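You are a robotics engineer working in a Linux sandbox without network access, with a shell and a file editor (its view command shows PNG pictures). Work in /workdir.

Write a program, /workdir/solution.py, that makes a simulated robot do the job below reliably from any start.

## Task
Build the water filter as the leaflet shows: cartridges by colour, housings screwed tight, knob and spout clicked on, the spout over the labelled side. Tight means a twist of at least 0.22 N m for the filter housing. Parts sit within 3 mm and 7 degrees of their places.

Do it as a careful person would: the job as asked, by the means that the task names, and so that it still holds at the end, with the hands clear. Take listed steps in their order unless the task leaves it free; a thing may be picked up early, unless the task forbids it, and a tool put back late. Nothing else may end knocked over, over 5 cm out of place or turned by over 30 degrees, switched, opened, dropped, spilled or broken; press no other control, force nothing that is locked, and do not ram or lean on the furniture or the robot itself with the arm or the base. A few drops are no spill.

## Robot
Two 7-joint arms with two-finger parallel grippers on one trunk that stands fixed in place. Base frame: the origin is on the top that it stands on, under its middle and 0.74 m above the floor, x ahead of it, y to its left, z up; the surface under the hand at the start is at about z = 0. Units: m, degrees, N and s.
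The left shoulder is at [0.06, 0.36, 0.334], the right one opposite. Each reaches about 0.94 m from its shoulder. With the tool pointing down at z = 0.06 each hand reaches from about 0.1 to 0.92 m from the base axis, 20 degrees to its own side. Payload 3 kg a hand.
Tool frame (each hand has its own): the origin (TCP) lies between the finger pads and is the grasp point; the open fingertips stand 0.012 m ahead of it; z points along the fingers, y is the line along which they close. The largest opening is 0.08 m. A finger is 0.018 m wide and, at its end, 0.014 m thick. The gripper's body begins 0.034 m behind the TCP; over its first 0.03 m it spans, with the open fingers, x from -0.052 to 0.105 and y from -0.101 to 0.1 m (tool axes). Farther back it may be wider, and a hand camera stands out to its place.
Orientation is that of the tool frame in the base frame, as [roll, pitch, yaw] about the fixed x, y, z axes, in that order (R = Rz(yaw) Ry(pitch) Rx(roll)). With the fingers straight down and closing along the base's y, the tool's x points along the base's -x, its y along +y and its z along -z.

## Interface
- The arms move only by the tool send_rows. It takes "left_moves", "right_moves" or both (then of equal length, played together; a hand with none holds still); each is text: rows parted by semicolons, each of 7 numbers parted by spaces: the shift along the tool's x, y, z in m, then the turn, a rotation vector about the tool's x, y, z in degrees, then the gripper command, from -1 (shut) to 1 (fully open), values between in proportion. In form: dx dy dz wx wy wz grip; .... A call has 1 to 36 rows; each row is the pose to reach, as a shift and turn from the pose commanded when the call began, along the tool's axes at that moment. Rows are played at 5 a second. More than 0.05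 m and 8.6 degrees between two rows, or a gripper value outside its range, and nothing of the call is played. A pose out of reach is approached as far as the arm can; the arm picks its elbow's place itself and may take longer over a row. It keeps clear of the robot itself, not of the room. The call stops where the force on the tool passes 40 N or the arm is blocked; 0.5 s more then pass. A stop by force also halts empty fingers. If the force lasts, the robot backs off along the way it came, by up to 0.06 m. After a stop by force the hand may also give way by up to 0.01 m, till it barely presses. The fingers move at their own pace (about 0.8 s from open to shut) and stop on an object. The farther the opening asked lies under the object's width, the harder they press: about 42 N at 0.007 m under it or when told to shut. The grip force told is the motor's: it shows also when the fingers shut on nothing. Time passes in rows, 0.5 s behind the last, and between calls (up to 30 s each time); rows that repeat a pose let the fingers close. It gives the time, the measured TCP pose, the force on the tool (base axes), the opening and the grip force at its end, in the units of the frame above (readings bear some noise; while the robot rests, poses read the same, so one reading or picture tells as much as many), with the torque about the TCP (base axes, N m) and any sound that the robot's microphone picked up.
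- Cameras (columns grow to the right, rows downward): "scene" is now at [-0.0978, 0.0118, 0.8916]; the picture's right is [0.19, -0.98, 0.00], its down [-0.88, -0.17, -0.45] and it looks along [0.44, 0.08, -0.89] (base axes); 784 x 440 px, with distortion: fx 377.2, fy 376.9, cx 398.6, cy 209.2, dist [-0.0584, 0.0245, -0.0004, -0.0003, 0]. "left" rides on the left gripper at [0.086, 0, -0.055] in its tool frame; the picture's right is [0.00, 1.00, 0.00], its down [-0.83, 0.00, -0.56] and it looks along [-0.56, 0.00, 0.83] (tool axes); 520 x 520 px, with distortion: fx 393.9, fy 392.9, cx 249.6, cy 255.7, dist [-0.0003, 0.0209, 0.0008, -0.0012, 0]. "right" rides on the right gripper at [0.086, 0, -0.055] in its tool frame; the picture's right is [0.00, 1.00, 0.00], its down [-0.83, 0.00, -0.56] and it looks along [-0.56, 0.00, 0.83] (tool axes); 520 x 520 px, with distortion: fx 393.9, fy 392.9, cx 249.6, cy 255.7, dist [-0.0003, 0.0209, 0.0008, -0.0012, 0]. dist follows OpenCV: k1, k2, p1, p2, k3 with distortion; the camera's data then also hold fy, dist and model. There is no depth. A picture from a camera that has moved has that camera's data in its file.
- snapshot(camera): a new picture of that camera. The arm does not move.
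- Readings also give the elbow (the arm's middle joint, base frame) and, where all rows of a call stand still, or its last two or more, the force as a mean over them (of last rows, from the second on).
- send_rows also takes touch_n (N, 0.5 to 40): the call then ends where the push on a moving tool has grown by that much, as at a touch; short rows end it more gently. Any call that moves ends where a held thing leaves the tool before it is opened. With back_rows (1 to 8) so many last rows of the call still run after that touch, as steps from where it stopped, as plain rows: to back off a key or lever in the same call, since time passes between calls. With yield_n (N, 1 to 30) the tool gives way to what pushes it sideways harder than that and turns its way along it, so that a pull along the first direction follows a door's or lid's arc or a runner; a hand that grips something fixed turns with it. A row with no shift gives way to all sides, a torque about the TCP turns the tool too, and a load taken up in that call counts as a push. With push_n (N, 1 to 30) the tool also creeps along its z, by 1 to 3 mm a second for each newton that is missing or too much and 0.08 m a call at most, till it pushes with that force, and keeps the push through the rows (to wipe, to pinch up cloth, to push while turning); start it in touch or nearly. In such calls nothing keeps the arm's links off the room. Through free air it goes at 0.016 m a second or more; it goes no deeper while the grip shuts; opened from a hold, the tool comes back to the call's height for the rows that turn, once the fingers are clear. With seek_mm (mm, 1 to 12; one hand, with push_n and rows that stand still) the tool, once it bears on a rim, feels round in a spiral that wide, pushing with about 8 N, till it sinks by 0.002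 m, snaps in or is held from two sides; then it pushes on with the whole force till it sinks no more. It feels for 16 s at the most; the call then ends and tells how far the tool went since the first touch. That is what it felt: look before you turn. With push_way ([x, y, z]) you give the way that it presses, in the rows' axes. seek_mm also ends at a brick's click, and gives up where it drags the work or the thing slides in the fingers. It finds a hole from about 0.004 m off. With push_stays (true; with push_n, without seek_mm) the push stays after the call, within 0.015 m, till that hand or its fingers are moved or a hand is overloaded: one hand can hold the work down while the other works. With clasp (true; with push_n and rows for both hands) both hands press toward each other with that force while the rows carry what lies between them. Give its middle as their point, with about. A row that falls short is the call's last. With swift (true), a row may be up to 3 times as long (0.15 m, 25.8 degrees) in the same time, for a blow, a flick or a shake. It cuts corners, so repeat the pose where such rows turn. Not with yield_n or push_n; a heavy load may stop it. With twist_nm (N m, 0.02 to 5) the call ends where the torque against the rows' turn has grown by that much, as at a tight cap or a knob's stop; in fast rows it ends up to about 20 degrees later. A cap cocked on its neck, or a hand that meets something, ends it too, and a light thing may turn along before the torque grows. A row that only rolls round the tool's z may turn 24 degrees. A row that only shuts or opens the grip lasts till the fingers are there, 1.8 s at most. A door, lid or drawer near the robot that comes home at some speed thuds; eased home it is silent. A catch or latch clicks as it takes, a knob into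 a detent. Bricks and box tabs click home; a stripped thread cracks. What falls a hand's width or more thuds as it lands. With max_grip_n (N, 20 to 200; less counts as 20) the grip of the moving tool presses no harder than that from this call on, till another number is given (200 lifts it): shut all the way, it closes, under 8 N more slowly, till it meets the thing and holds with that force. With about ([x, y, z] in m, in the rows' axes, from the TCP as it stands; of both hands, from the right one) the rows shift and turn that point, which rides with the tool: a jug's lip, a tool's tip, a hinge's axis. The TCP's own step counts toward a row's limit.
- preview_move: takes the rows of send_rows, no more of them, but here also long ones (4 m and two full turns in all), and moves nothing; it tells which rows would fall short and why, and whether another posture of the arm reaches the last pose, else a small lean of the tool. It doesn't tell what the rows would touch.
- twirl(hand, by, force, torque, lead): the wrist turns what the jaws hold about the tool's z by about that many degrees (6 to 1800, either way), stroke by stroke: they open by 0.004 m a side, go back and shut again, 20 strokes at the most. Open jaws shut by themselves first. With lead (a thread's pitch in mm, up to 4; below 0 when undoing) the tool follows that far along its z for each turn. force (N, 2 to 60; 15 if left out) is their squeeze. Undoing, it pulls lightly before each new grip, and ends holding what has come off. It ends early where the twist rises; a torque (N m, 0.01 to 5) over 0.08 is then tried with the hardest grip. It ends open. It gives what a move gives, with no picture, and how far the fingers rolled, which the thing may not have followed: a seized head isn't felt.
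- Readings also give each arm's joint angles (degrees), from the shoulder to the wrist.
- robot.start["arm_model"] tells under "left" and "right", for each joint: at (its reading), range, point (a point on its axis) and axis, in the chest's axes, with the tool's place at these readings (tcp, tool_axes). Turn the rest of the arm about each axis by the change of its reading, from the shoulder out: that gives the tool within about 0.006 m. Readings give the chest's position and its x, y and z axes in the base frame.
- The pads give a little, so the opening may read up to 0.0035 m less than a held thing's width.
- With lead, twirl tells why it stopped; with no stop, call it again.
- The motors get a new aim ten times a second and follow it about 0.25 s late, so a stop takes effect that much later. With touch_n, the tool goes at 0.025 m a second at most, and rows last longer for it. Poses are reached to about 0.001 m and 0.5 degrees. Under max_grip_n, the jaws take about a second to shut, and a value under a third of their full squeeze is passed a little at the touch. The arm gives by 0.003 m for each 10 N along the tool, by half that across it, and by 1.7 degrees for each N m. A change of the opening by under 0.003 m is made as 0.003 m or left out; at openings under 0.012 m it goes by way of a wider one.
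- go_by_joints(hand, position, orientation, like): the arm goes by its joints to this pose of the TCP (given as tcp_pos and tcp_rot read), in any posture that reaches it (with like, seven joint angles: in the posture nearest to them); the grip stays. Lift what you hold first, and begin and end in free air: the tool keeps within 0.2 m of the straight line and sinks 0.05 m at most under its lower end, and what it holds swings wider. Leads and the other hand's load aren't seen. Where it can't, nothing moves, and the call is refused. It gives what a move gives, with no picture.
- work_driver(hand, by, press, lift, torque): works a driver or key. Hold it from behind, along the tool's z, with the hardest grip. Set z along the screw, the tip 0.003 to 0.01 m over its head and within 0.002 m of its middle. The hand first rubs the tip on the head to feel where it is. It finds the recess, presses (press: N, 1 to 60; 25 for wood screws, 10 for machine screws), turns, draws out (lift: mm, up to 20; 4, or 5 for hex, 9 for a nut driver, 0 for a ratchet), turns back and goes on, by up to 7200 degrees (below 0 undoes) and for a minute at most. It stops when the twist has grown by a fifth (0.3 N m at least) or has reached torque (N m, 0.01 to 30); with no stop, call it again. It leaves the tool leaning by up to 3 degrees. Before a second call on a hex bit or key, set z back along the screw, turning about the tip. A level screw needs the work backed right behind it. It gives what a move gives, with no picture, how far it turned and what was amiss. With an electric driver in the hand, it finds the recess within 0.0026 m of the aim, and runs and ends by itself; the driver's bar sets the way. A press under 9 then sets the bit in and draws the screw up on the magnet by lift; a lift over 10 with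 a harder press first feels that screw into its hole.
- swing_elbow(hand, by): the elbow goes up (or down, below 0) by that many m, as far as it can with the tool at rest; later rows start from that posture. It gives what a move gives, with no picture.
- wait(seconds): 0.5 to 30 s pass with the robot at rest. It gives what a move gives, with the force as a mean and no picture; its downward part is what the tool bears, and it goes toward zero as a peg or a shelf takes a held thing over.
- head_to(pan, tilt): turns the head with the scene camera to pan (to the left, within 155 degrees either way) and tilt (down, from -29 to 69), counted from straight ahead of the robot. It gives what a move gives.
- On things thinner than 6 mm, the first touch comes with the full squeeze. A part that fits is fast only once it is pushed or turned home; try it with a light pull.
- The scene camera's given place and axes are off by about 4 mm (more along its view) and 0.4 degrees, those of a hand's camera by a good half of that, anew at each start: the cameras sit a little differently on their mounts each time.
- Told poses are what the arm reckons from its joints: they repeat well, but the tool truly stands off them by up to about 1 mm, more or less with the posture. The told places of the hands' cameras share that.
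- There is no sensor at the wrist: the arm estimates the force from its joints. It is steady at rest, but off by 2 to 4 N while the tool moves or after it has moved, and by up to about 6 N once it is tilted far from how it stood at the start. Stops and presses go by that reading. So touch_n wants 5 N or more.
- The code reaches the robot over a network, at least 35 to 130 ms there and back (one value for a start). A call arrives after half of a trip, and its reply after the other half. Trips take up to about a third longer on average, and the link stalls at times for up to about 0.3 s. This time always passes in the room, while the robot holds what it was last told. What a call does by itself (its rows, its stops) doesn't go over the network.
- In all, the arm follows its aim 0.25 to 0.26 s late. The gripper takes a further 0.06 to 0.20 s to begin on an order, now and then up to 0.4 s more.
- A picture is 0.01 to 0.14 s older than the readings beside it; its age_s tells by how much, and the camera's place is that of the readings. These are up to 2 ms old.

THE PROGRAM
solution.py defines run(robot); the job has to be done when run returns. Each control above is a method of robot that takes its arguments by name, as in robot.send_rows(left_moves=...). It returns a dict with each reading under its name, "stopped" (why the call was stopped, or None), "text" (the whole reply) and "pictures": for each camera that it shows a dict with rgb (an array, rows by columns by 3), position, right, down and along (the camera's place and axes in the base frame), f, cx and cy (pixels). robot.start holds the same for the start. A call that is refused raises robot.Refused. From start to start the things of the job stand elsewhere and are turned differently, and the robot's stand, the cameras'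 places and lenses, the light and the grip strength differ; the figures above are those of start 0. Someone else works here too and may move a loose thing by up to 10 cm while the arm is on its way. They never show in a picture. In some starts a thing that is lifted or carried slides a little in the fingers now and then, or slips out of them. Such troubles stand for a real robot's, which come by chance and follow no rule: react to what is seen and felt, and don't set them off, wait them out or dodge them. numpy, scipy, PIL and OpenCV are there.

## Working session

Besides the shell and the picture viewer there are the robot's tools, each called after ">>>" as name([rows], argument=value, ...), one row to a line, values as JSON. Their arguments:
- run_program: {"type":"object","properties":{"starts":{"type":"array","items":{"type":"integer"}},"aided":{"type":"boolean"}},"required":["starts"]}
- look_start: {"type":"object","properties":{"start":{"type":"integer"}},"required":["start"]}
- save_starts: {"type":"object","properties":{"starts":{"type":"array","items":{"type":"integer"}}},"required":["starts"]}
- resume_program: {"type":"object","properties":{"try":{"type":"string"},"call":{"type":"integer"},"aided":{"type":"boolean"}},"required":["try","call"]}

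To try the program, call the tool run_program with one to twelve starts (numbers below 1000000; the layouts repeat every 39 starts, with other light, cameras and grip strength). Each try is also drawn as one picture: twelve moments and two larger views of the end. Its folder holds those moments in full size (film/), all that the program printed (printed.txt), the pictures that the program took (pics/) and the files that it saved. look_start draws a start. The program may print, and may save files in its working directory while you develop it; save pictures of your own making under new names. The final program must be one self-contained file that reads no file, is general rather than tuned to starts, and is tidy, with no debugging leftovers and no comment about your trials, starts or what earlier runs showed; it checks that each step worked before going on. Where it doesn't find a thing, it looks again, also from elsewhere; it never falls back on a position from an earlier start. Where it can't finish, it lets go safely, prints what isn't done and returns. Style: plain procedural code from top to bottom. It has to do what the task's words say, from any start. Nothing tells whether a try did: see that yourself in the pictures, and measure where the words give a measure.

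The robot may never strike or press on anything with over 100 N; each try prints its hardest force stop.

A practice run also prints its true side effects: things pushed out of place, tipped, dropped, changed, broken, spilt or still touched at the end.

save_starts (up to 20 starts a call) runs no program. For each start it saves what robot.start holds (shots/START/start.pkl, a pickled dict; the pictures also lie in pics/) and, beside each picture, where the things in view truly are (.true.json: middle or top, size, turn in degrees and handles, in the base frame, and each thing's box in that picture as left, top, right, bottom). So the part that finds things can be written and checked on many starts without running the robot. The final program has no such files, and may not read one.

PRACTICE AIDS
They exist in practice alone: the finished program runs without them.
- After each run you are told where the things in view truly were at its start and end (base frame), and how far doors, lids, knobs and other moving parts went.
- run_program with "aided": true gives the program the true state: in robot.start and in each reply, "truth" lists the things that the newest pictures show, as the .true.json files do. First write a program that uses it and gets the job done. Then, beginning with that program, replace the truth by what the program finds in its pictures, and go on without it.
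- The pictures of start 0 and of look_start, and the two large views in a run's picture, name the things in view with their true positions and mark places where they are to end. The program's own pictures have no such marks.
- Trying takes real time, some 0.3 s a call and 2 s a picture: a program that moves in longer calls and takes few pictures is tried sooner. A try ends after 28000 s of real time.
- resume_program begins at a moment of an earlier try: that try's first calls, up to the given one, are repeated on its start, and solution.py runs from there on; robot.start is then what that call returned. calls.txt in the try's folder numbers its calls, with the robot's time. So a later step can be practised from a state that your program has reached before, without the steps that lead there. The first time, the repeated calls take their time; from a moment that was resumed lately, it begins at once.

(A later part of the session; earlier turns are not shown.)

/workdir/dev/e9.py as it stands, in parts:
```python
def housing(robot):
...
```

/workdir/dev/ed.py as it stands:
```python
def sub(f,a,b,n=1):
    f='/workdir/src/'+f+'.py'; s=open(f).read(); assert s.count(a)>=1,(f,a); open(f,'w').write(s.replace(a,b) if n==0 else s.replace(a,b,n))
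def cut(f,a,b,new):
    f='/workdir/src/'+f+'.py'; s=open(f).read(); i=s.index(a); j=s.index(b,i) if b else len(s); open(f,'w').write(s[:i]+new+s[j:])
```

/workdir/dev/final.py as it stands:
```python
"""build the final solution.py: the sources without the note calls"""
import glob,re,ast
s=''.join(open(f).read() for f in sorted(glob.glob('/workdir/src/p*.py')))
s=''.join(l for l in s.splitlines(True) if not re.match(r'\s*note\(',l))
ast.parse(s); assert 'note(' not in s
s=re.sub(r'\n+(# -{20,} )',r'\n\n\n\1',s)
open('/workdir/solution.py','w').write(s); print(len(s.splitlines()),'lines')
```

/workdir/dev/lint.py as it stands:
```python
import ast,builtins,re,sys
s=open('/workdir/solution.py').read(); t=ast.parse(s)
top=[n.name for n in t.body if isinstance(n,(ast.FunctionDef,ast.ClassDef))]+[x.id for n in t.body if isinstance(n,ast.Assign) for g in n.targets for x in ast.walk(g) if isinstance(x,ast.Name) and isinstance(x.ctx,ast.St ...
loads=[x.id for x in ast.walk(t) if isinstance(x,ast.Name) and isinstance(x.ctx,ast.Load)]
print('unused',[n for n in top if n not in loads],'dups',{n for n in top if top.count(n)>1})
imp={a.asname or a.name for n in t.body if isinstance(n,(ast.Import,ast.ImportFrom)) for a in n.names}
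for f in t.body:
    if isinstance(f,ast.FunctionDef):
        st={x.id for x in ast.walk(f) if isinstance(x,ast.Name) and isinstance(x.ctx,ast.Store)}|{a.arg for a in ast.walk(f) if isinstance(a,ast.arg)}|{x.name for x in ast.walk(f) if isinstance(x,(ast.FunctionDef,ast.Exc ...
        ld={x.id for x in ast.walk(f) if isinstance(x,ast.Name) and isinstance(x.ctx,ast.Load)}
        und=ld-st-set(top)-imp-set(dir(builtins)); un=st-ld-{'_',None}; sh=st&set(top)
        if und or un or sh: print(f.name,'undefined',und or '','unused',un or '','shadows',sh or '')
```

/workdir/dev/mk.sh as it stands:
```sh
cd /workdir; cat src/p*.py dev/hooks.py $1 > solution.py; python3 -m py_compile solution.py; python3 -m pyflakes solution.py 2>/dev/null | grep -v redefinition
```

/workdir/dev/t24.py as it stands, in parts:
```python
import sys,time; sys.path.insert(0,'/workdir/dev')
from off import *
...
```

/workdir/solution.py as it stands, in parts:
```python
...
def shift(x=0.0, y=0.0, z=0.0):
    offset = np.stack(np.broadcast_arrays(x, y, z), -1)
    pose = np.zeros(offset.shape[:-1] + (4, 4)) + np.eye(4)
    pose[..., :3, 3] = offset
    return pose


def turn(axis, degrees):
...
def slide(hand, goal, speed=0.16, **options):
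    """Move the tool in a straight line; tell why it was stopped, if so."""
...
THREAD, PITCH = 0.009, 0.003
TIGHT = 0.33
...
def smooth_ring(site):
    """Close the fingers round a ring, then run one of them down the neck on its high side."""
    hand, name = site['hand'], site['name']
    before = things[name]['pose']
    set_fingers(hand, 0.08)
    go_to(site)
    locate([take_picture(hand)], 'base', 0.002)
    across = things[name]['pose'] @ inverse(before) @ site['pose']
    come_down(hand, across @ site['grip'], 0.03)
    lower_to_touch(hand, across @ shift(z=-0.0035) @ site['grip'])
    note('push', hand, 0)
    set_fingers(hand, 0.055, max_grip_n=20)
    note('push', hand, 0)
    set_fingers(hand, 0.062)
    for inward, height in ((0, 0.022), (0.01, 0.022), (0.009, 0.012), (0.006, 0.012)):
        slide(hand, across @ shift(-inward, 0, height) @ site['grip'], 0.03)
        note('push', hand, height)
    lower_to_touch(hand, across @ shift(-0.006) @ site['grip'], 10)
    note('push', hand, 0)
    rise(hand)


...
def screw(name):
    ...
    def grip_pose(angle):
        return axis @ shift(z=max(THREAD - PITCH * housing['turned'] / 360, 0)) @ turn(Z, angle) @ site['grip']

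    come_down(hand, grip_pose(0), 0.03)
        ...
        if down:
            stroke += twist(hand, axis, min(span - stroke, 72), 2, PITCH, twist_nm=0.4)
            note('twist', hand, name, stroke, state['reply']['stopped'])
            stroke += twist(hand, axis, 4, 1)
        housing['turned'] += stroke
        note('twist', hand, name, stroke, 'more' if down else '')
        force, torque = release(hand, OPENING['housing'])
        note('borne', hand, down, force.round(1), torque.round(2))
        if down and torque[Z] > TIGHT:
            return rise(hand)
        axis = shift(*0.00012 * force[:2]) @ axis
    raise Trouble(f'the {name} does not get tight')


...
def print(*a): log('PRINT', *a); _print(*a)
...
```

```bash
cd /workdir; cat > /tmp/e4.py <<'EOF'
import sys; sys.path.insert(0,'/workdir/dev')
from ed import *
sub('p8',"slide(hand, across @ shift(-inward, 0, height) @ site['grip'], 0.03)","slide(hand, across @ shift(-inward, 0, height) @ site['grip'], 0.025, touch_n=15)")
sub('p8','''        if down and torque[Z] > TIGHT:
''','''        if down and torque[Z] > TIGHT:
            print(f'The {name} is tight: it bore {torque[Z]:.2f} N m after {housing["turned"]:.0f} degrees.')
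''')
sub('p8','''        return axis @ shift(z=max(THREAD - PITCH * housing['turned'] / 360, 0)) @ turn(Z, angle) @ site['grip']
''','''        height = max(THREAD - PITCH * housing['turned'] / 360, 0)
        return axis @ shift(z=height) @ turn(Z, angle) @ site['grip']
''')
EOF
python3 /tmp/e4.py; python3 dev/final.py; python3 dev/lint.py; awk 'length>110' solution.py; python3 -m pyflakes solution.py; sed -n '/^def smooth_ring/,/^def aim_spout/p' solution.py; cp solution.py dev/final_v3.py; rm -rf src_bak8; cp -r src src_bak8
```

```text
2136 lines
unused ['run'] dups set()
def smooth_ring(site):
    """Close the fingers round a ring, then run one of them down the neck on its high side."""
    hand, name = site['hand'], site['name']
    before = things[name]['pose']
    set_fingers(hand, 0.08)
    go_to(site)
    locate([take_picture(hand)], 'base', 0.002)
    across = things[name]['pose'] @ inverse(before) @ site['pose']
    come_down(hand, across @ site['grip'], 0.03)
    lower_to_touch(hand, across @ shift(z=-0.0035) @ site['grip'])
    set_fingers(hand, 0.055, max_grip_n=20)
    set_fingers(hand, 0.062)
    for inward, height in ((0, 0.022), (0.01, 0.022), (0.009, 0.012), (0.006, 0.012)):
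        slide(hand, across @ shift(-inward, 0, height) @ site['grip'], 0.025, touch_n=15)
    lower_to_touch(hand, across @ shift(-0.006) @ site['grip'], 10)
    rise(hand)


def twist(hand, axis, degrees, step, lead=0.0, **options):
    """Turn the tool about an upright axis, clockwise from above; tell how far it went."""
    start = tool_pose(hand)
    up, point = start[Z, :3], (inverse(start) @ axis)[:3, 3]
    angles = np.linspace(0, degrees, int(np.ceil(abs(degrees) / step)) + 1)[1:37]
    point = point - up * (point @ up)
    motions = [np.r_[-up * lead * angle / 360, -up * angle] for angle in angles]
    play(hand, motions, about=point.tolist(), **options)
    done = -as_motion(tool_pose(hand) @ inverse(start))[5]
    return (done + 40 * np.sign(degrees)) % (360 * np.sign(degrees)) - 40 * np.sign(degrees)


def release(hand, opening):
    """Open the fingers; gives the force and the torque that they bore.

    The estimates are off after each move but steady at rest, so that their drop is a true measure.
    """
    before = np.array([reading(hand, 'ft_force'), reading(hand, 'moment')])
    set_fingers(hand, opening)
    return before - [reading(hand, 'ft_force'), reading(hand, 'moment')]


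def screw(name):
    """Screw a housing down until it is tight; the grip is so light that it slips before harm is done."""
    site = screwing_site(name)
    if site['cost'] == np.inf:
        raise Trouble(f'no hand can turn the {name}')
    hand, housing = site['hand'], things[name]
    set_fingers(hand, OPENING['housing'])
    go_to(site)
    locate([take_picture(hand)], 'base', 0.004)
    housing.setdefault('turned', 0)
    step = 24 if site['hold'][Z, Z] < -0.99 else 8
    span = min(site['back'] + site['ahead'], 315, 36 * step)
    axis, first = housing['pose'], min(site['back'], span)

    def grip_pose(angle):
        height = max(THREAD - PITCH * housing['turned'] / 360, 0)
        return axis @ shift(z=height) @ turn(Z, angle) @ site['grip']

    come_down(hand, grip_pose(0), 0.03)
    if slide(hand, grip_pose(0), 0.025, touch_n=8):
        balk(hand, f'the fingers did not get down to the {name}')
    stroke = first
    for _ in range(25):
        twist(hand, axis, -stroke, step)
        reach(hand, grip_pose(first), within=0.001)
        set_fingers(hand, 0, max_grip_n=25)
        if not WIDTHS['housing'][0] < reading(hand, 'finger_gap') < WIDTHS['housing'][1]:
            set_fingers(hand, OPENING['housing'])
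            lose(name)
            raise Trouble(f'the {name} is not on its neck')
        stroke, left = 0, 360 * THREAD / PITCH - housing['turned']
        if left > 55:
            stroke += twist(hand, axis, min(span, left - 45), step, PITCH, twist_nm=0.7)
        down = left - stroke <= 55 and span - stroke > 10
        if down:
            stroke += twist(hand, axis, min(span - stroke, 72), 2, PITCH, twist_nm=0.4)
            stroke += twist(hand, axis, 4, 1)
        housing['turned'] += stroke
        force, torque = release(hand, OPENING['housing'])
        if down and torque[Z] > TIGHT:
            print(f'The {name} is tight: it bore {torque[Z]:.2f} N m after {housing["turned"]:.0f} degrees.')
            return rise(hand)
        axis = shift(*0.00008 * force[:2]) @ axis
    raise Trouble(f'the {name} does not get tight')


def aim_spout():
python3.13: No module named pyflakes
```

>>> run_program(starts=[220,221,222,223,224,225,226,227,228,229])

```text
start 220: the program ran to its end; ended at 944 s after 536 calls; force stops 0; side effects: none; picture: runs/044_start220/film.png
truly, at the start (base frame, m): filter base middle [0.313, -0.022, 0.032], turned -88.0 degrees; sealing ring middle [0.447, 0.089, 0.023], turned -79.0 degrees; sediment cartridge middle [0.349, 0.255, 0.056], turned -64.0 degrees; sealing ring middle [0.463, 0.004, 0.023], turned -79.0 degrees; carbon cartridge middle [0.272, 0.387, 0.056], turned 136.0 degrees; sealing ring middle [0.48, -0.082, 0.023], turned -79.0 degrees; mineral cartridge middle [0.173, 0.103, 0.056], turned 79.0 degrees; filter housing middle [0.279, -0.3, 0.028], turned -33.0 degrees; filter housing middle [0.274, -0.439, 0.028], turned -145.0 degrees; filter housing middle [0.426, -0.315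, 0.028], turned 110.0 degrees; valve knob middle [0.471, 0.199, 0.01], turned 60.0 degrees; filter spout middle [0.508, -0.176, 0.095], turned 11.0 degrees; filter leaflet middle [0.675, -0.032, 0.133], turned -90.0 degrees; ribbed parts board middle [0.468, -0.019, 0.016], turned -79.0 degrees
truly, at the end (base frame, m): filter base middle [0.313, -0.021, 0.032], turned -89.0 degrees; sealing ring middle [0.31, 0.114, 0.04], turned -104.0 degrees; sediment cartridge middle [0.31, 0.114, 0.093], turned -62.0 degrees; sealing ring middle [0.314, -0.057, 0.039], turned -90.0 degrees; carbon cartridge middle [0.313, 0.028, 0.093], turned 92.0 degrees; sealing ring middle [0.313, 0.029, 0.039], turned -29.0 degrees; mineral cartridge middle [0.314, -0.056, 0.093], turned 125.0 degrees; filter housing middle [0.312, 0.029, 0.107], turned 84.0 degrees; filter housing middle [0.314, -0.056, 0.107], turned -108.0 degrees; filter housing middle [0.31, 0.114, 0.107], turned -63.0 degrees; valve knob middle [0.317, -0.173, 0.055], turned -14.0 degrees; filter spout middle [0.282, -0.128, 0.124], turned -87.0 degrees
Trouble: the ring 1 left the fingers
The housing 1 is tight: it bore 0.42 N m after 1088 degrees.
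The housing 2 is tight: it bore 0.68 N m after 1089 degrees.
The housing 3 is tight: it bore 0.56 N m after 1088 degrees.
The filter is built.

start 221: the program ran to its end; ended at 915 s after 511 calls; force stops 0; side effects: none; picture: runs/044_start221/film.png
truly, at the start (base frame, m): filter base middle [0.242, 0.115, 0.032], turned -106.0 degrees; sealing ring middle [0.43, 0.287, 0.023], turned -87.0 degrees; sediment cartridge middle [0.321, 0.464, 0.056], turned 91.0 degrees; sealing ring middle [0.435, 0.2, 0.023], turned -87.0 degrees; carbon cartridge middle [0.259, 0.54, 0.056], turned 152.0 degrees; sealing ring middle [0.439, 0.113, 0.023], turned -87.0 degrees; mineral cartridge middle [0.225, 0.347, 0.056], turned -171.0 degrees; filter housing middle [0.094, -0.144, 0.028], turned -175.0 degrees; filter housing middle [0.274, -0.346, 0.028], turned 169.0 degrees; filter housing middle [0.416, -0.178, 0.028], turned 0.0 degrees; valve knob middle [0.398, 0.415, 0.01], turned 44.0 degrees; filter spout middle [0.454, 0.015, 0.095], turned 3.0 degrees; filter leaflet middle [0.612, 0.096, 0.133], turned -92.0 degrees; ribbed parts board middle [0.436, 0.177, 0.016], turned -87.0 degrees
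truly, at the end (base frame, m): filter base middle [0.241, 0.116, 0.032], turned -106.0 degrees; sealing ring middle [0.278, 0.245, 0.04], turned -63.0 degrees; sediment cartridge middle [0.279, 0.245, 0.093], turned 60.0 degrees; sealing ring middle [0.256, 0.163, 0.04], turned -64.0 degrees; carbon cartridge middle [0.256, 0.163, 0.093], turned 45.0 degrees; sealing ring middle [0.232, 0.082, 0.04], turned -149.0 degrees; mineral cartridge middle [0.231, 0.083, 0.093], turned 158.0 degrees; filter housing middle [0.231, 0.082, 0.107], turned -154.0 degrees; filter housing middle [0.255, 0.164, 0.107], turned -136.0 degrees; filter housing middle [0.279, 0.245, 0.107], turned -51.0 degrees; valve knob middle [0.199, -0.03, 0.055], turned 44.0 degrees; filter spout middle [0.18, 0.024, 0.124], turned -107.0 degrees; lid middle [0.64, -0.64, 0.283], turned -90.0 degrees
The housing 2 is tight: it bore 0.62 N m after 1089 degrees.
Trouble: the housing 3 left the fingers
The housing 3 is tight: it bore 0.44 N m after 1089 degrees.
The housing 1 is tight: it bore 0.36 N m after 1090 degrees.
The filter is built.

start 222: the program ran to its end; ended at 771 s after 454 calls; force stops 0; side effects: none; picture: runs/044_start222/film.png
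truly, at the start (base frame, m): filter base middle [0.338, 0.075, 0.032], turned -92.0 degrees; sealing ring middle [0.468, 0.199, 0.023], turned -88.0 degrees; sediment cartridge middle [0.258, 0.386, 0.056], turned -22.0 degrees; sealing ring middle [0.471, 0.112, 0.023], turned -88.0 degrees; carbon cartridge middle [0.466, 0.375, 0.056], turned 27.0 degrees; sealing ring middle [0.474, 0.025, 0.023], turned -88.0 degrees; mineral cartridge middle [0.231, 0.257, 0.056], turned -89.0 degrees; filter housing middle [0.215, -0.115, 0.028], turned 113.0 degrees; filter housing middle [0.216, -0.302, 0.028], turned -65.0 degrees; filter housing middle [0.423, -0.215, 0.028], turned -117.0 degrees; valve knob middle [0.39, 0.359, 0.01], turned 31.0 degrees; filter spout middle [0.487, -0.072, 0.095], turned 2.0 degrees; filter leaflet middle [0.64, 0.075, 0.133], turned -87.0 degrees; ribbed parts board middle [0.471, 0.089, 0.016], turned -88.0 degrees
truly, at the end (base frame, m): filter base middle [0.337, 0.075, 0.032], turned -92.0 degrees; sealing ring middle [0.341, 0.21, 0.039], turned 179.0 degrees; sediment cartridge middle [0.341, 0.21, 0.093], turned -84.0 degrees; sealing ring middle [0.336, 0.041, 0.04], turned -92.0 degrees; carbon cartridge middle [0.338, 0.124, 0.093], turned -34.0 degrees; sealing ring middle [0.338, 0.126, 0.039], turned -121.0 degrees; mineral cartridge middle [0.336, 0.041, 0.093], turned -91.0 degrees; filter housing middle [0.338, 0.125, 0.107], turned 4.0 degrees; filter housing middle [0.336, 0.04, 0.107], turned -71.0 degrees; filter housing middle [0.34, 0.21, 0.107], turned -57.0 degrees; valve knob middle [0.333, -0.077, 0.055], turned -150.0 degrees; filter spout middle [0.301, -0.029, 0.124], turned -91.0 degrees; lid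 middle [0.69, -0.69, 0.283], turned -90.0 degrees
The housing 2 is tight: it bore 0.82 N m after 1088 degrees.
The housing 3 is tight: it bore 0.73 N m after 1090 degrees.
The housing 1 is tight: it bore 0.67 N m after 1089 degrees.
The filter is built.

start 223: the program ran to its end; ended at 820 s after 493 calls; force stops 0; side effects: none; picture: runs/044_start223/film.png
truly, at the start (base frame, m): filter base middle [0.228, 0.086, 0.032], turned 51.0 degrees; sealing ring middle [0.485, 0.209, 0.023], turned -95.0 degrees; sediment cartridge middle [0.3, 0.366, 0.056], turned -27.0 degrees; sealing ring middle [0.477, 0.123, 0.023], turned -95.0 degrees; carbon cartridge middle [0.444, 0.398, 0.056], turned -155.0 degrees; sealing ring middle [0.47, 0.036, 0.023], turned -95.0 degrees; mineral cartridge middle [0.346, 0.294, 0.056], turned -69.0 degrees; filter housing middle [0.277, -0.218, 0.065], turned 141.0 degrees; filter housing middle [0.414, -0.308, 0.028], turned 92.0 degrees; filter housing middle [0.538, -0.205, 0.028], turned 139.0 degrees; valve knob middle [0.451, 0.33, 0.01], turned 146.0 degrees; filter spout middle [0.472, -0.063, 0.095], turned -5.0 degrees; filter leaflet middle [0.659, 0.121, 0.133], turned -88.0 degrees; ribbed parts board middle [0.475, 0.1, 0.016], turned -95.0 degrees
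truly, at the end (base frame, m): filter base middle [0.226, 0.085, 0.032], turned 51.0 degrees; sediment cartridge middle [0.14, -0.02, 0.093], turned -66.0 degrees; sealing ring middle [0.194, 0.047, 0.039], turned -163.0 degrees; carbon cartridge middle [0.193, 0.046, 0.093], turned 76.0 degrees; sealing ring middle [0.248, 0.111, 0.039], turned -150.0 degrees; mineral cartridge middle [0.248, 0.112, 0.093], turned -93.0 degrees; filter housing middle [0.248, 0.112, 0.107], turned 168.0 degrees; filter housing middle [0.14, -0.02, 0.107], turned -122.0 degrees; filter housing middle [0.194, 0.046, 0.107], turned -123.0 degrees; valve knob middle [0.322, 0.203, 0.055], turned 153.0 degrees; filter spout middle [0.318, 0.146, 0.124], turned 53.0 degrees; lid middle [0.69, -0.69, 0.283], turned -90.0 degrees
The housing 1 is tight: it bore 0.70 N m after 1088 degrees.
The housing 2 is tight: it bore 0.62 N m after 1088 degrees.
The housing 3 is tight: it bore 0.64 N m after 1092 degrees.
The filter is built.

start 224: the program ran to its end; ended at 842 s after 498 calls; force stops 0; side effects: none; picture: runs/044_start224/film.png
truly, at the start (base frame, m): filter base middle [0.155, 0.03, 0.032], turned -78.0 degrees; sealing ring middle [0.41, 0.245, 0.023], turned -89.0 degrees; sediment cartridge middle [0.233, 0.318, 0.056], turned -81.0 degrees; sealing ring middle [0.411, 0.159, 0.023], turned -89.0 degrees; carbon cartridge middle [0.247, 0.496, 0.056], turned -66.0 degrees; sealing ring middle [0.413, 0.072, 0.023], turned -89.0 degrees; mineral cartridge middle [0.308, 0.267, 0.056], turned 24.0 degrees; filter housing middle [0.32, -0.195, 0.028], turned -131.0 degrees; filter housing middle [0.43, -0.388, 0.028], turned 104.0 degrees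; filter housing middle [0.505, -0.231, 0.028], turned -125.0 degrees; valve knob middle [0.36, 0.41, 0.01], turned -157.0 degrees; filter spout middle [0.424, -0.026, 0.095], turned 1.0 degrees; filter leaflet middle [0.602, 0.086, 0.133], turned -87.0 degrees; ribbed parts board middle [0.412, 0.136, 0.016], turned -89.0 degrees
truly, at the end (base frame, m): filter base middle [0.154, 0.031, 0.032], turned -78.0 degrees; sealing ring middle [0.144, 0.08, 0.04], turned 169.0 degrees; sediment cartridge middle [0.126, 0.163, 0.093], turned -129.0 degrees; sealing ring middle [0.162, -0.004, 0.04], turned -89.0 degrees; carbon cartridge middle [0.144, 0.079, 0.093], turned -129.0 degrees; sealing ring middle [0.125, 0.162, 0.039], turned -124.0 degrees; mineral cartridge middle [0.161, -0.003, 0.093], turned 21.0 degrees; filter housing middle [0.162, -0.004, 0.107], turned -56.0 degrees; filter housing middle [0.126, 0.163, 0.107], turned 84.0 degrees; filter housing middle [0.144, 0.079, 0.107], turned 169.0 degrees; valve knob middle [0.186, -0.118, 0.055], turned 155.0 degrees; filter spout middle [0.144, -0.08, 0.124], turned -76.0 degrees; lid middle [0.64, -0.69, 0.283], turned -90.0 degrees
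The housing 2 is tight: it bore 0.89 N m after 1089 degrees.
The housing 1 is tight: it bore 0.69 N m after 1086 degrees.
The housing 3 is tight: it bore 0.65 N m after 1089 degrees.
The filter is built.

start 225: the program ran to its end; ended at 724 s after 439 calls; force stops 1, the hardest at 40 N; side effects: none; picture: runs/044_start225/film.png
truly, at the start (base frame, m): filter base middle [0.33, 0.067, 0.032], turned -91.0 degrees; sealing ring middle [0.485, 0.221, 0.023], turned -94.0 degrees; sediment cartridge middle [0.294, 0.413, 0.056], turned 96.0 degrees; sealing ring middle [0.479, 0.134, 0.023], turned -94.0 degrees; carbon cartridge middle [0.419, 0.493, 0.056], turned 12.0 degrees; sealing ring middle [0.474, 0.047, 0.023], turned -94.0 degrees; mineral cartridge middle [0.181, 0.227, 0.056], turned -109.0 degrees; filter housing middle [0.396, -0.199, 0.028], turned -119.0 degrees; filter housing middle [0.334, -0.34, 0.028], turned 167.0 degrees; filter housing middle [0.535, -0.215, 0.028], turned -132.0 degrees; valve knob middle [0.43, 0.334, 0.01], turned -124.0 degrees; filter spout middle [0.477, -0.052, 0.095], turned -4.0 degrees; filter leaflet middle [0.659, 0.083, 0.133], turned -87.0 degrees; ribbed parts board middle [0.478, 0.111, 0.016], turned -94.0 degrees
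truly, at the end (base frame, m): filter base middle [0.33, 0.066, 0.032], turned -91.0 degrees; sediment cartridge middle [0.332, 0.201, 0.093], turned 95.0 degrees; sealing ring middle [0.329, 0.117, 0.04], turned -119.0 degrees; carbon cartridge middle [0.33, 0.116, 0.093], turned -79.0 degrees; sealing ring middle [0.329, 0.032, 0.039], turned -89.0 degrees; mineral cartridge middle [0.329, 0.032, 0.093], turned -154.0 degrees; filter housing middle [0.331, 0.201, 0.107], turned -67.0 degrees; filter housing middle [0.329, 0.031, 0.107], turned -59.0 degrees; filter housing middle [0.33, 0.116, 0.107], turned -17.0 degrees; valve knob middle [0.328, -0.086, 0.055], turned 169.0 degrees; filter spout middle [0.295, -0.039, 0.124], turned -90.0 degrees; lid middle [0.69, -0.69, 0.283], turned -90.0 degrees
The housing 2 is tight: it bore 0.46 N m after 1090 degrees.
The housing 3 is tight: it bore 0.70 N m after 1092 degrees.
The housing 1 is tight: it bore 0.92 N m after 1091 degrees.
The filter is built.

start 226: the program ran to its end; ended at 773 s after 438 calls; force stops 0; side effects: none; picture: runs/044_start226/film.png
truly, at the start (base frame, m): filter base middle [0.235, 0.017, 0.032], turned 105.0 degrees; sealing ring middle [0.442, 0.209, 0.023], turned -97.0 degrees; sediment cartridge middle [0.309, 0.34, 0.056], turned -51.0 degrees; sealing ring middle [0.431, 0.122, 0.023], turned -97.0 degrees; carbon cartridge middle [0.279, 0.439, 0.056], turned -122.0 degrees; sealing ring middle [0.421, 0.036, 0.023], turned -97.0 degrees; mineral cartridge middle [0.289, 0.256, 0.056], turned 171.0 degrees; filter housing middle [0.182, -0.24, 0.028], turned -21.0 degrees; filter housing middle [0.339, -0.389, 0.028], turned 81.0 degrees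; filter housing middle [0.576, -0.287, 0.028], turned -139.0 degrees; valve knob middle [0.415, 0.329, 0.01], turned 150.0 degrees; filter spout middle [0.419, -0.062, 0.095], turned -7.0 degrees; filter leaflet middle [0.669, 0.117, 0.133], turned -89.0 degrees; ribbed parts board middle [0.429, 0.1, 0.016], turned -97.0 degrees
truly, at the end (base frame, m): filter base middle [0.234, 0.015, 0.032], turned 105.0 degrees; sealing ring middle [0.247, -0.033, 0.04], turned -113.0 degrees; sediment cartridge middle [0.269, -0.115, 0.093], turned -51.0 degrees; carbon cartridge middle [0.247, -0.033, 0.093], turned 28.0 degrees; sealing ring middle [0.268, -0.116, 0.04], turned -141.0 degrees; mineral cartridge middle [0.224, 0.049, 0.093], turned -159.0 degrees; filter housing middle [0.225, 0.049, 0.107], turned -54.0 degrees; filter housing middle [0.247, -0.033, 0.107], turned -83.0 degrees; filter housing middle [0.269, -0.116, 0.107], turned -24.0 degrees; valve knob middle [0.195, 0.162, 0.055], turned -166.0 degrees; filter spout middle [0.239, 0.125, 0.124], turned 105.0 degrees; lid middle [0.69, -0.69, 0.283], turned -90.0 degrees
The housing 1 is tight: it bore 0.47 N m after 1088 degrees.
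The housing 2 is tight: it bore 0.64 N m after 1089 degrees.
The housing 3 is tight: it bore 0.71 N m after 1088 degrees.
The filter is built.

start 227: the program ran to its end; ended at 926 s after 510 calls; force stops 0; side effects: none; picture: runs/044_start227/film.png
truly, at the start (base frame, m): filter base middle [0.296, -0.01, 0.032], turned -89.0 degrees; sealing ring middle [0.476, 0.167, 0.023], turned -103.0 degrees; sediment cartridge middle [0.428, 0.263, 0.056], turned -66.0 degrees; sealing ring middle [0.457, 0.082, 0.023], turned -103.0 degrees; carbon cartridge middle [0.516, 0.368, 0.056], turned -77.0 degrees; sealing ring middle [0.438, -0.003, 0.023], turned -103.0 degrees; mineral cartridge middle [0.307, 0.248, 0.056], turned -150.0 degrees; filter housing middle [0.202, -0.313, 0.028], turned -100.0 degrees; filter housing middle [0.37, -0.365, 0.028], turned 71.0 degrees; filter housing middle [0.543, -0.35, 0.028], turned 32.0 degrees; valve knob middle [0.402, 0.349, 0.01], turned -167.0 degrees; filter spout middle [0.426, -0.101, 0.095], turned -13.0 degrees; filter leaflet middle [0.661, -0.004, 0.133], turned -92.0 degrees; ribbed parts board middle [0.452, 0.059, 0.016], turned -103.0 degrees
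truly, at the end (base frame, m): filter base middle [0.294, -0.006, 0.032], turned -88.0 degrees; sealing ring middle [0.292, 0.044, 0.04], turned -113.0 degrees; sediment cartridge middle [0.289, 0.129, 0.093], turned -64.0 degrees; sealing ring middle [0.295, -0.04, 0.04], turned -147.0 degrees; carbon cartridge middle [0.292, 0.044, 0.093], turned -60.0 degrees; sealing ring middle [0.289, 0.128, 0.039], turned -177.0 degrees; mineral cartridge middle [0.295, -0.041, 0.093], turned -163.0 degrees; filter housing middle [0.295, -0.041, 0.107], turned 154.0 degrees; filter housing middle [0.289, 0.129, 0.107], turned -143.0 degrees; filter housing middle [0.292, 0.044, 0.107], turned -101.0 degrees; valve knob middle [0.299, -0.158, 0.055], turned 179.0 degrees; filter spout middle [0.264, -0.113, 0.124], turned -86.0 degrees
The housing 3 is tight: it bore 0.52 N m after 1090 degrees.
Trouble: the housing 2 left the fingers
The housing 2 is tight: it bore 0.51 N m after 1091 degrees.
Trouble: the housing 1 left the fingers
The housing 1 is tight: it bore 0.45 N m after 1088 degrees.
The filter is built.

start 228: the program ran to its end; ended at 728 s after 440 calls; force stops 0; side effects: none; picture: runs/044_start228/film.png
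truly, at the start (base frame, m): filter base middle [0.239, 0.078, 0.032], turned 44.0 degrees; sealing ring middle [0.505, 0.239, 0.023], turned -90.0 degrees; sediment cartridge middle [0.289, 0.398, 0.056], turned -141.0 degrees; sealing ring middle [0.506, 0.152, 0.023], turned -90.0 degrees; carbon cartridge middle [0.407, 0.383, 0.056], turned -121.0 degrees; sealing ring middle [0.506, 0.065, 0.023], turned -90.0 degrees; mineral cartridge middle [0.3, 0.299, 0.056], turned -49.0 degrees; filter housing middle [0.268, -0.165, 0.028], turned -178.0 degrees; filter housing middle [0.343, -0.251, 0.028], turned -10.0 degrees; filter housing middle [0.499, -0.226, 0.028], turned -170.0 degrees; valve knob middle [0.47, 0.315, 0.01], turned -124.0 degrees; filter spout middle [0.517, -0.033, 0.095], turned 0.0 degrees; filter leaflet middle [0.669, 0.043, 0.133], turned -90.0 degrees; ribbed parts board middle [0.506, 0.129, 0.016], turned -90.0 degrees
truly, at the end (base frame, m): filter base middle [0.237, 0.079, 0.032], turned 44.0 degrees; sealing ring middle [0.139, -0.015, 0.04], turned -161.0 degrees; sediment cartridge middle [0.139, -0.014, 0.093], turned 143.0 degrees; sealing ring middle [0.263, 0.103, 0.039], turned -166.0 degrees; carbon cartridge middle [0.2, 0.044, 0.093], turned 163.0 degrees; sealing ring middle [0.2, 0.045, 0.039], turned -149.0 degrees; mineral cartridge middle [0.262, 0.104, 0.093], turned -80.0 degrees; filter housing middle [0.262, 0.103, 0.107], turned -118.0 degrees; filter housing middle [0.2, 0.044, 0.107], turned -96.0 degrees; filter housing middle [0.139, -0.014, 0.107], turned -86.0 degrees; valve knob middle [0.347, 0.184, 0.055], turned -170.0 degrees; filter spout middle [0.335, 0.127, 0.124], turned 43.0 degrees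; lid middle [0.69, -0.69, 0.283], turned -90.0 degrees
The housing 1 is tight: it bore 0.61 N m after 1108 degrees.
The housing 2 is tight: it bore 0.71 N m after 1091 degrees.
The housing 3 is tight: it bore 0.83 N m after 1088 degrees.
The filter is built.

start 229: the program ran to its end; ended at 784 s after 459 calls; force stops 0; side effects: none; picture: runs/044_start229/film.png
truly, at the start (base frame, m): filter base middle [0.262, -0.033, 0.032], turned -69.0 degrees; sealing ring middle [0.481, 0.137, 0.023], turned -86.0 degrees; sediment cartridge middle [0.397, 0.228, 0.056], turned 146.0 degrees; sealing ring middle [0.487, 0.05, 0.023], turned -86.0 degrees; carbon cartridge middle [0.479, 0.304, 0.056], turned -45.0 degrees; sealing ring middle [0.493, -0.037, 0.023], turned -86.0 degrees; mineral cartridge middle [0.202, 0.196, 0.056], turned 158.0 degrees; filter housing middle [0.306, -0.286, 0.028], turned 10.0 degrees; filter housing middle [0.314, -0.43, 0.028], turned 49.0 degrees; filter housing middle [0.516, -0.345, 0.028], turned -75.0 degrees; valve knob middle [0.47, 0.215, 0.01], turned 161.0 degrees; filter spout middle [0.51, -0.134, 0.095], turned 4.0 degrees; filter leaflet middle [0.665, -0.041, 0.133], turned -92.0 degrees; ribbed parts board middle [0.489, 0.027, 0.016], turned -86.0 degrees
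truly, at the end (base frame, m): filter base middle [0.261, -0.032, 0.032], turned -69.0 degrees; sealing ring middle [0.274, -0.065, 0.04], turned -126.0 degrees; sediment cartridge middle [0.212, 0.094, 0.093], turned -163.0 degrees; sealing ring middle [0.243, 0.014, 0.039], turned -95.0 degrees; carbon cartridge middle [0.244, 0.014, 0.093], turned -100.0 degrees; sealing ring middle [0.213, 0.093, 0.039], turned -21.0 degrees; mineral cartridge middle [0.274, -0.064, 0.093], turned 134.0 degrees; filter housing middle [0.243, 0.014, 0.107], turned -92.0 degrees; filter housing middle [0.274, -0.065, 0.107], turned -90.0 degrees; filter housing middle [0.213, 0.094, 0.107], turned 27.0 degrees; valve knob middle [0.316, -0.174, 0.055], turned 97.0 degrees; filter spout middle [0.268, -0.142, 0.124], turned -70.0 degrees
The housing 1 is tight: it bore 0.59 N m after 1089 degrees.
The housing 2 is tight: it bore 0.98 N m after 1093 degrees.
Trouble: the housing 3 left the fingers
The housing 3 is tight: it bore 0.34 N m after 1089 degrees.
The filter is built.
```

```bash
cd /workdir; cat > /tmp/chk.py <<'EOF'
import numpy as np
# start: base(x,y,yaw), sediment, carbon, mineral, housings(3), knob, spout(x,y,yaw), rings
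D={220:((.313,-.021,-89),(.31,.114),(.313,.028),(.314,-.056),[(.312,.029),(.314,-.056),(.31,.114)],(.317,-.173),(.282,-.128,-87)),
221:((.241,.116,-106),(.279,.245),(.256,.163),(.231,.083),[(.231,.082),(.255,.164),(.279,.245)],(.199,-.03),(.18,.024,-107)),
222:((.337,.075,-92),(.341,.21),(.338,.124),(.336,.041),[(.338,.125),(.336,.04),(.34,.21)],(.333,-.077),(.301,-.029,-91)),
223:((.226,.085,51),(.14,-.02),(.193,.046),(.248,.112),[(.248,.112),(.14,-.02),(.194,.046)],(.322,.203),(.318,.146,53)),
224:((.154,.031,-78),(.126,.163),(.144,.079),(.161,-.003),[(.162,-.004),(.126,.163),(.144,.079)],(.186,-.118),(.144,-.08,-76)),
225:((.33,.066,-91),(.332,.201),(.33,.116),(.329,.032),[(.331,.201),(.329,.031),(.33,.116)],(.328,-.086),(.295,-.039,-90)),
226:((.234,.015,105),(.269,-.115),(.247,-.033),(.224,.049),[(.225,.049),(.247,-.033),(.269,-.116)],(.195,.162),(.239,.125,105)),
227:((.294,-.006,-88),(.289,.129),(.292,.044),(.295,-.041),[(.295,-.041),(.289,.129),(.292,.044)],(.299,-.158),(.264,-.113,-86)),
228:((.237,.079,44),(.139,-.014),(.2,.044),(.262,.104),[(.262,.103),(.2,.044),(.139,-.014)],(.347,.184),(.335,.127,43)),
229:((.261,-.032,-69),(.212,.094),(.244,.014),(.274,-.064),[(.243,.014),(.274,-.065),(.213,.094)],(.316,-.174),(.268,-.142,-70))}
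for s,(b,c1,c2,c3,H,k,sp) in D.items():
    a=np.radians(b[2]); R=np.array([[np.cos(a),np.sin(a)],[-np.sin(a),np.cos(a)]]); L=lambda p:R@(np.array(p[:2])-b[:2])
    N=[-.135,-.05,.035]
    e=[np.hypot(*(L(c)-[x,0])) for c,x in zip((c1,c2,c3),N)]
    h=[np.hypot(*(p-[x,0])) for p,x in zip(sorted((L(p) for p in H),key=lambda p:p[0]),N)]
    print(s,'cart',np.round(1e3*np.array(e),1),'hous',np.round(1e3*np.array(h),1),'knob %.1f'%(1e3*np.hypot(*(L(k)-[.152,0]))),'spout',np.round(1e3*L(sp)),'dyaw',sp[2]-b[2])
EOF
python3 /tmp/chk.py; cat runs/044_start225/printed.txt; head -3 runs/044_start225/calls.txt; ls runs/044_start225/pics | wc -l; grep -v "send_rows$\|snapshot$\|go_by_joints$" runs/044_start225/calls.txt | head
```

```text
220 cart [0.6 1.3 0.4] hous [0.6 0.1 0.4] knob 1.3 spout [106. -33.] dyaw 2
221 cart [1.1 1.6 0.7] hous [1.1 0.2 0.5] knob 0.2 spout [105. -33.] dyaw -1
222 cart [0.7 1.2 1. ] hous [1.7 0.7 0.2] knob 1.3 spout [105. -32.] dyaw 1
223 cart [1.  1.5 0.2] hous [1.  0.6 0.2] knob 0.4 spout [105. -33.] dyaw 2
224 cart [0.1 1.  0.4] hous [0.1 1.  1.1] knob 0.5 spout [106. -33.] dyaw 2
225 cart [0.4 0.9 1.1] hous [1.4 0.9 0.4] knob 0.7 spout [106. -33.] dyaw 1
226 cart [0.4 0.3 1. ] hous [0.6 0.3 0.2] knob 0.4 spout [105. -33.] dyaw 0
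227 cart [0.3 0.3 0.2] hous [0.3 0.3 0.2] knob 0.3 spout [106. -34.] dyaw 2
228 cart [1.2 1.1 0.7] hous [1.2 1.1 0.4] knob 0.9 spout [104. -34.] dyaw -1
229 cart [0.6 1.1 0.8] hous [0.4 0.7 0.6] knob 0.5 spout [105. -33.] dyaw -1
The housing 2 is tight: it bore 0.46 N m after 1090 degrees.
The housing 3 is tight: it bore 0.70 N m after 1092 degrees.
The housing 1 is tight: it bore 0.92 N m after 1091 degrees.
The filter is built.
1 1.2 s send_rows
2 2.5 s send_rows
3 3.7 s head_to
152
3 3.7 s head_to
```

View /workdir/runs/044_start225/film.png

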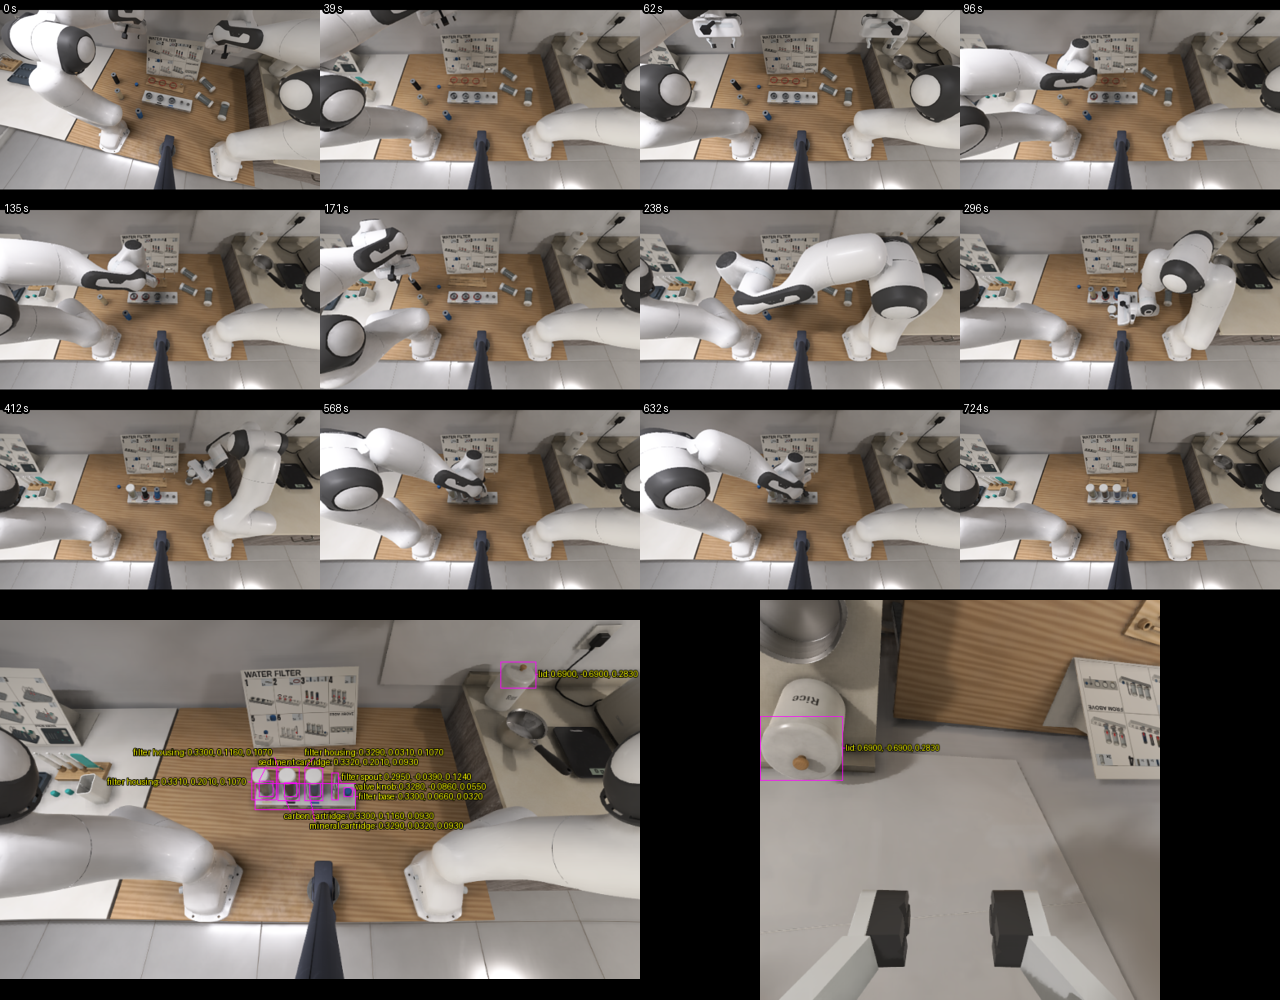

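```bash
cd /workdir; sh dev/mk.sh
```

```text
(no output)
```

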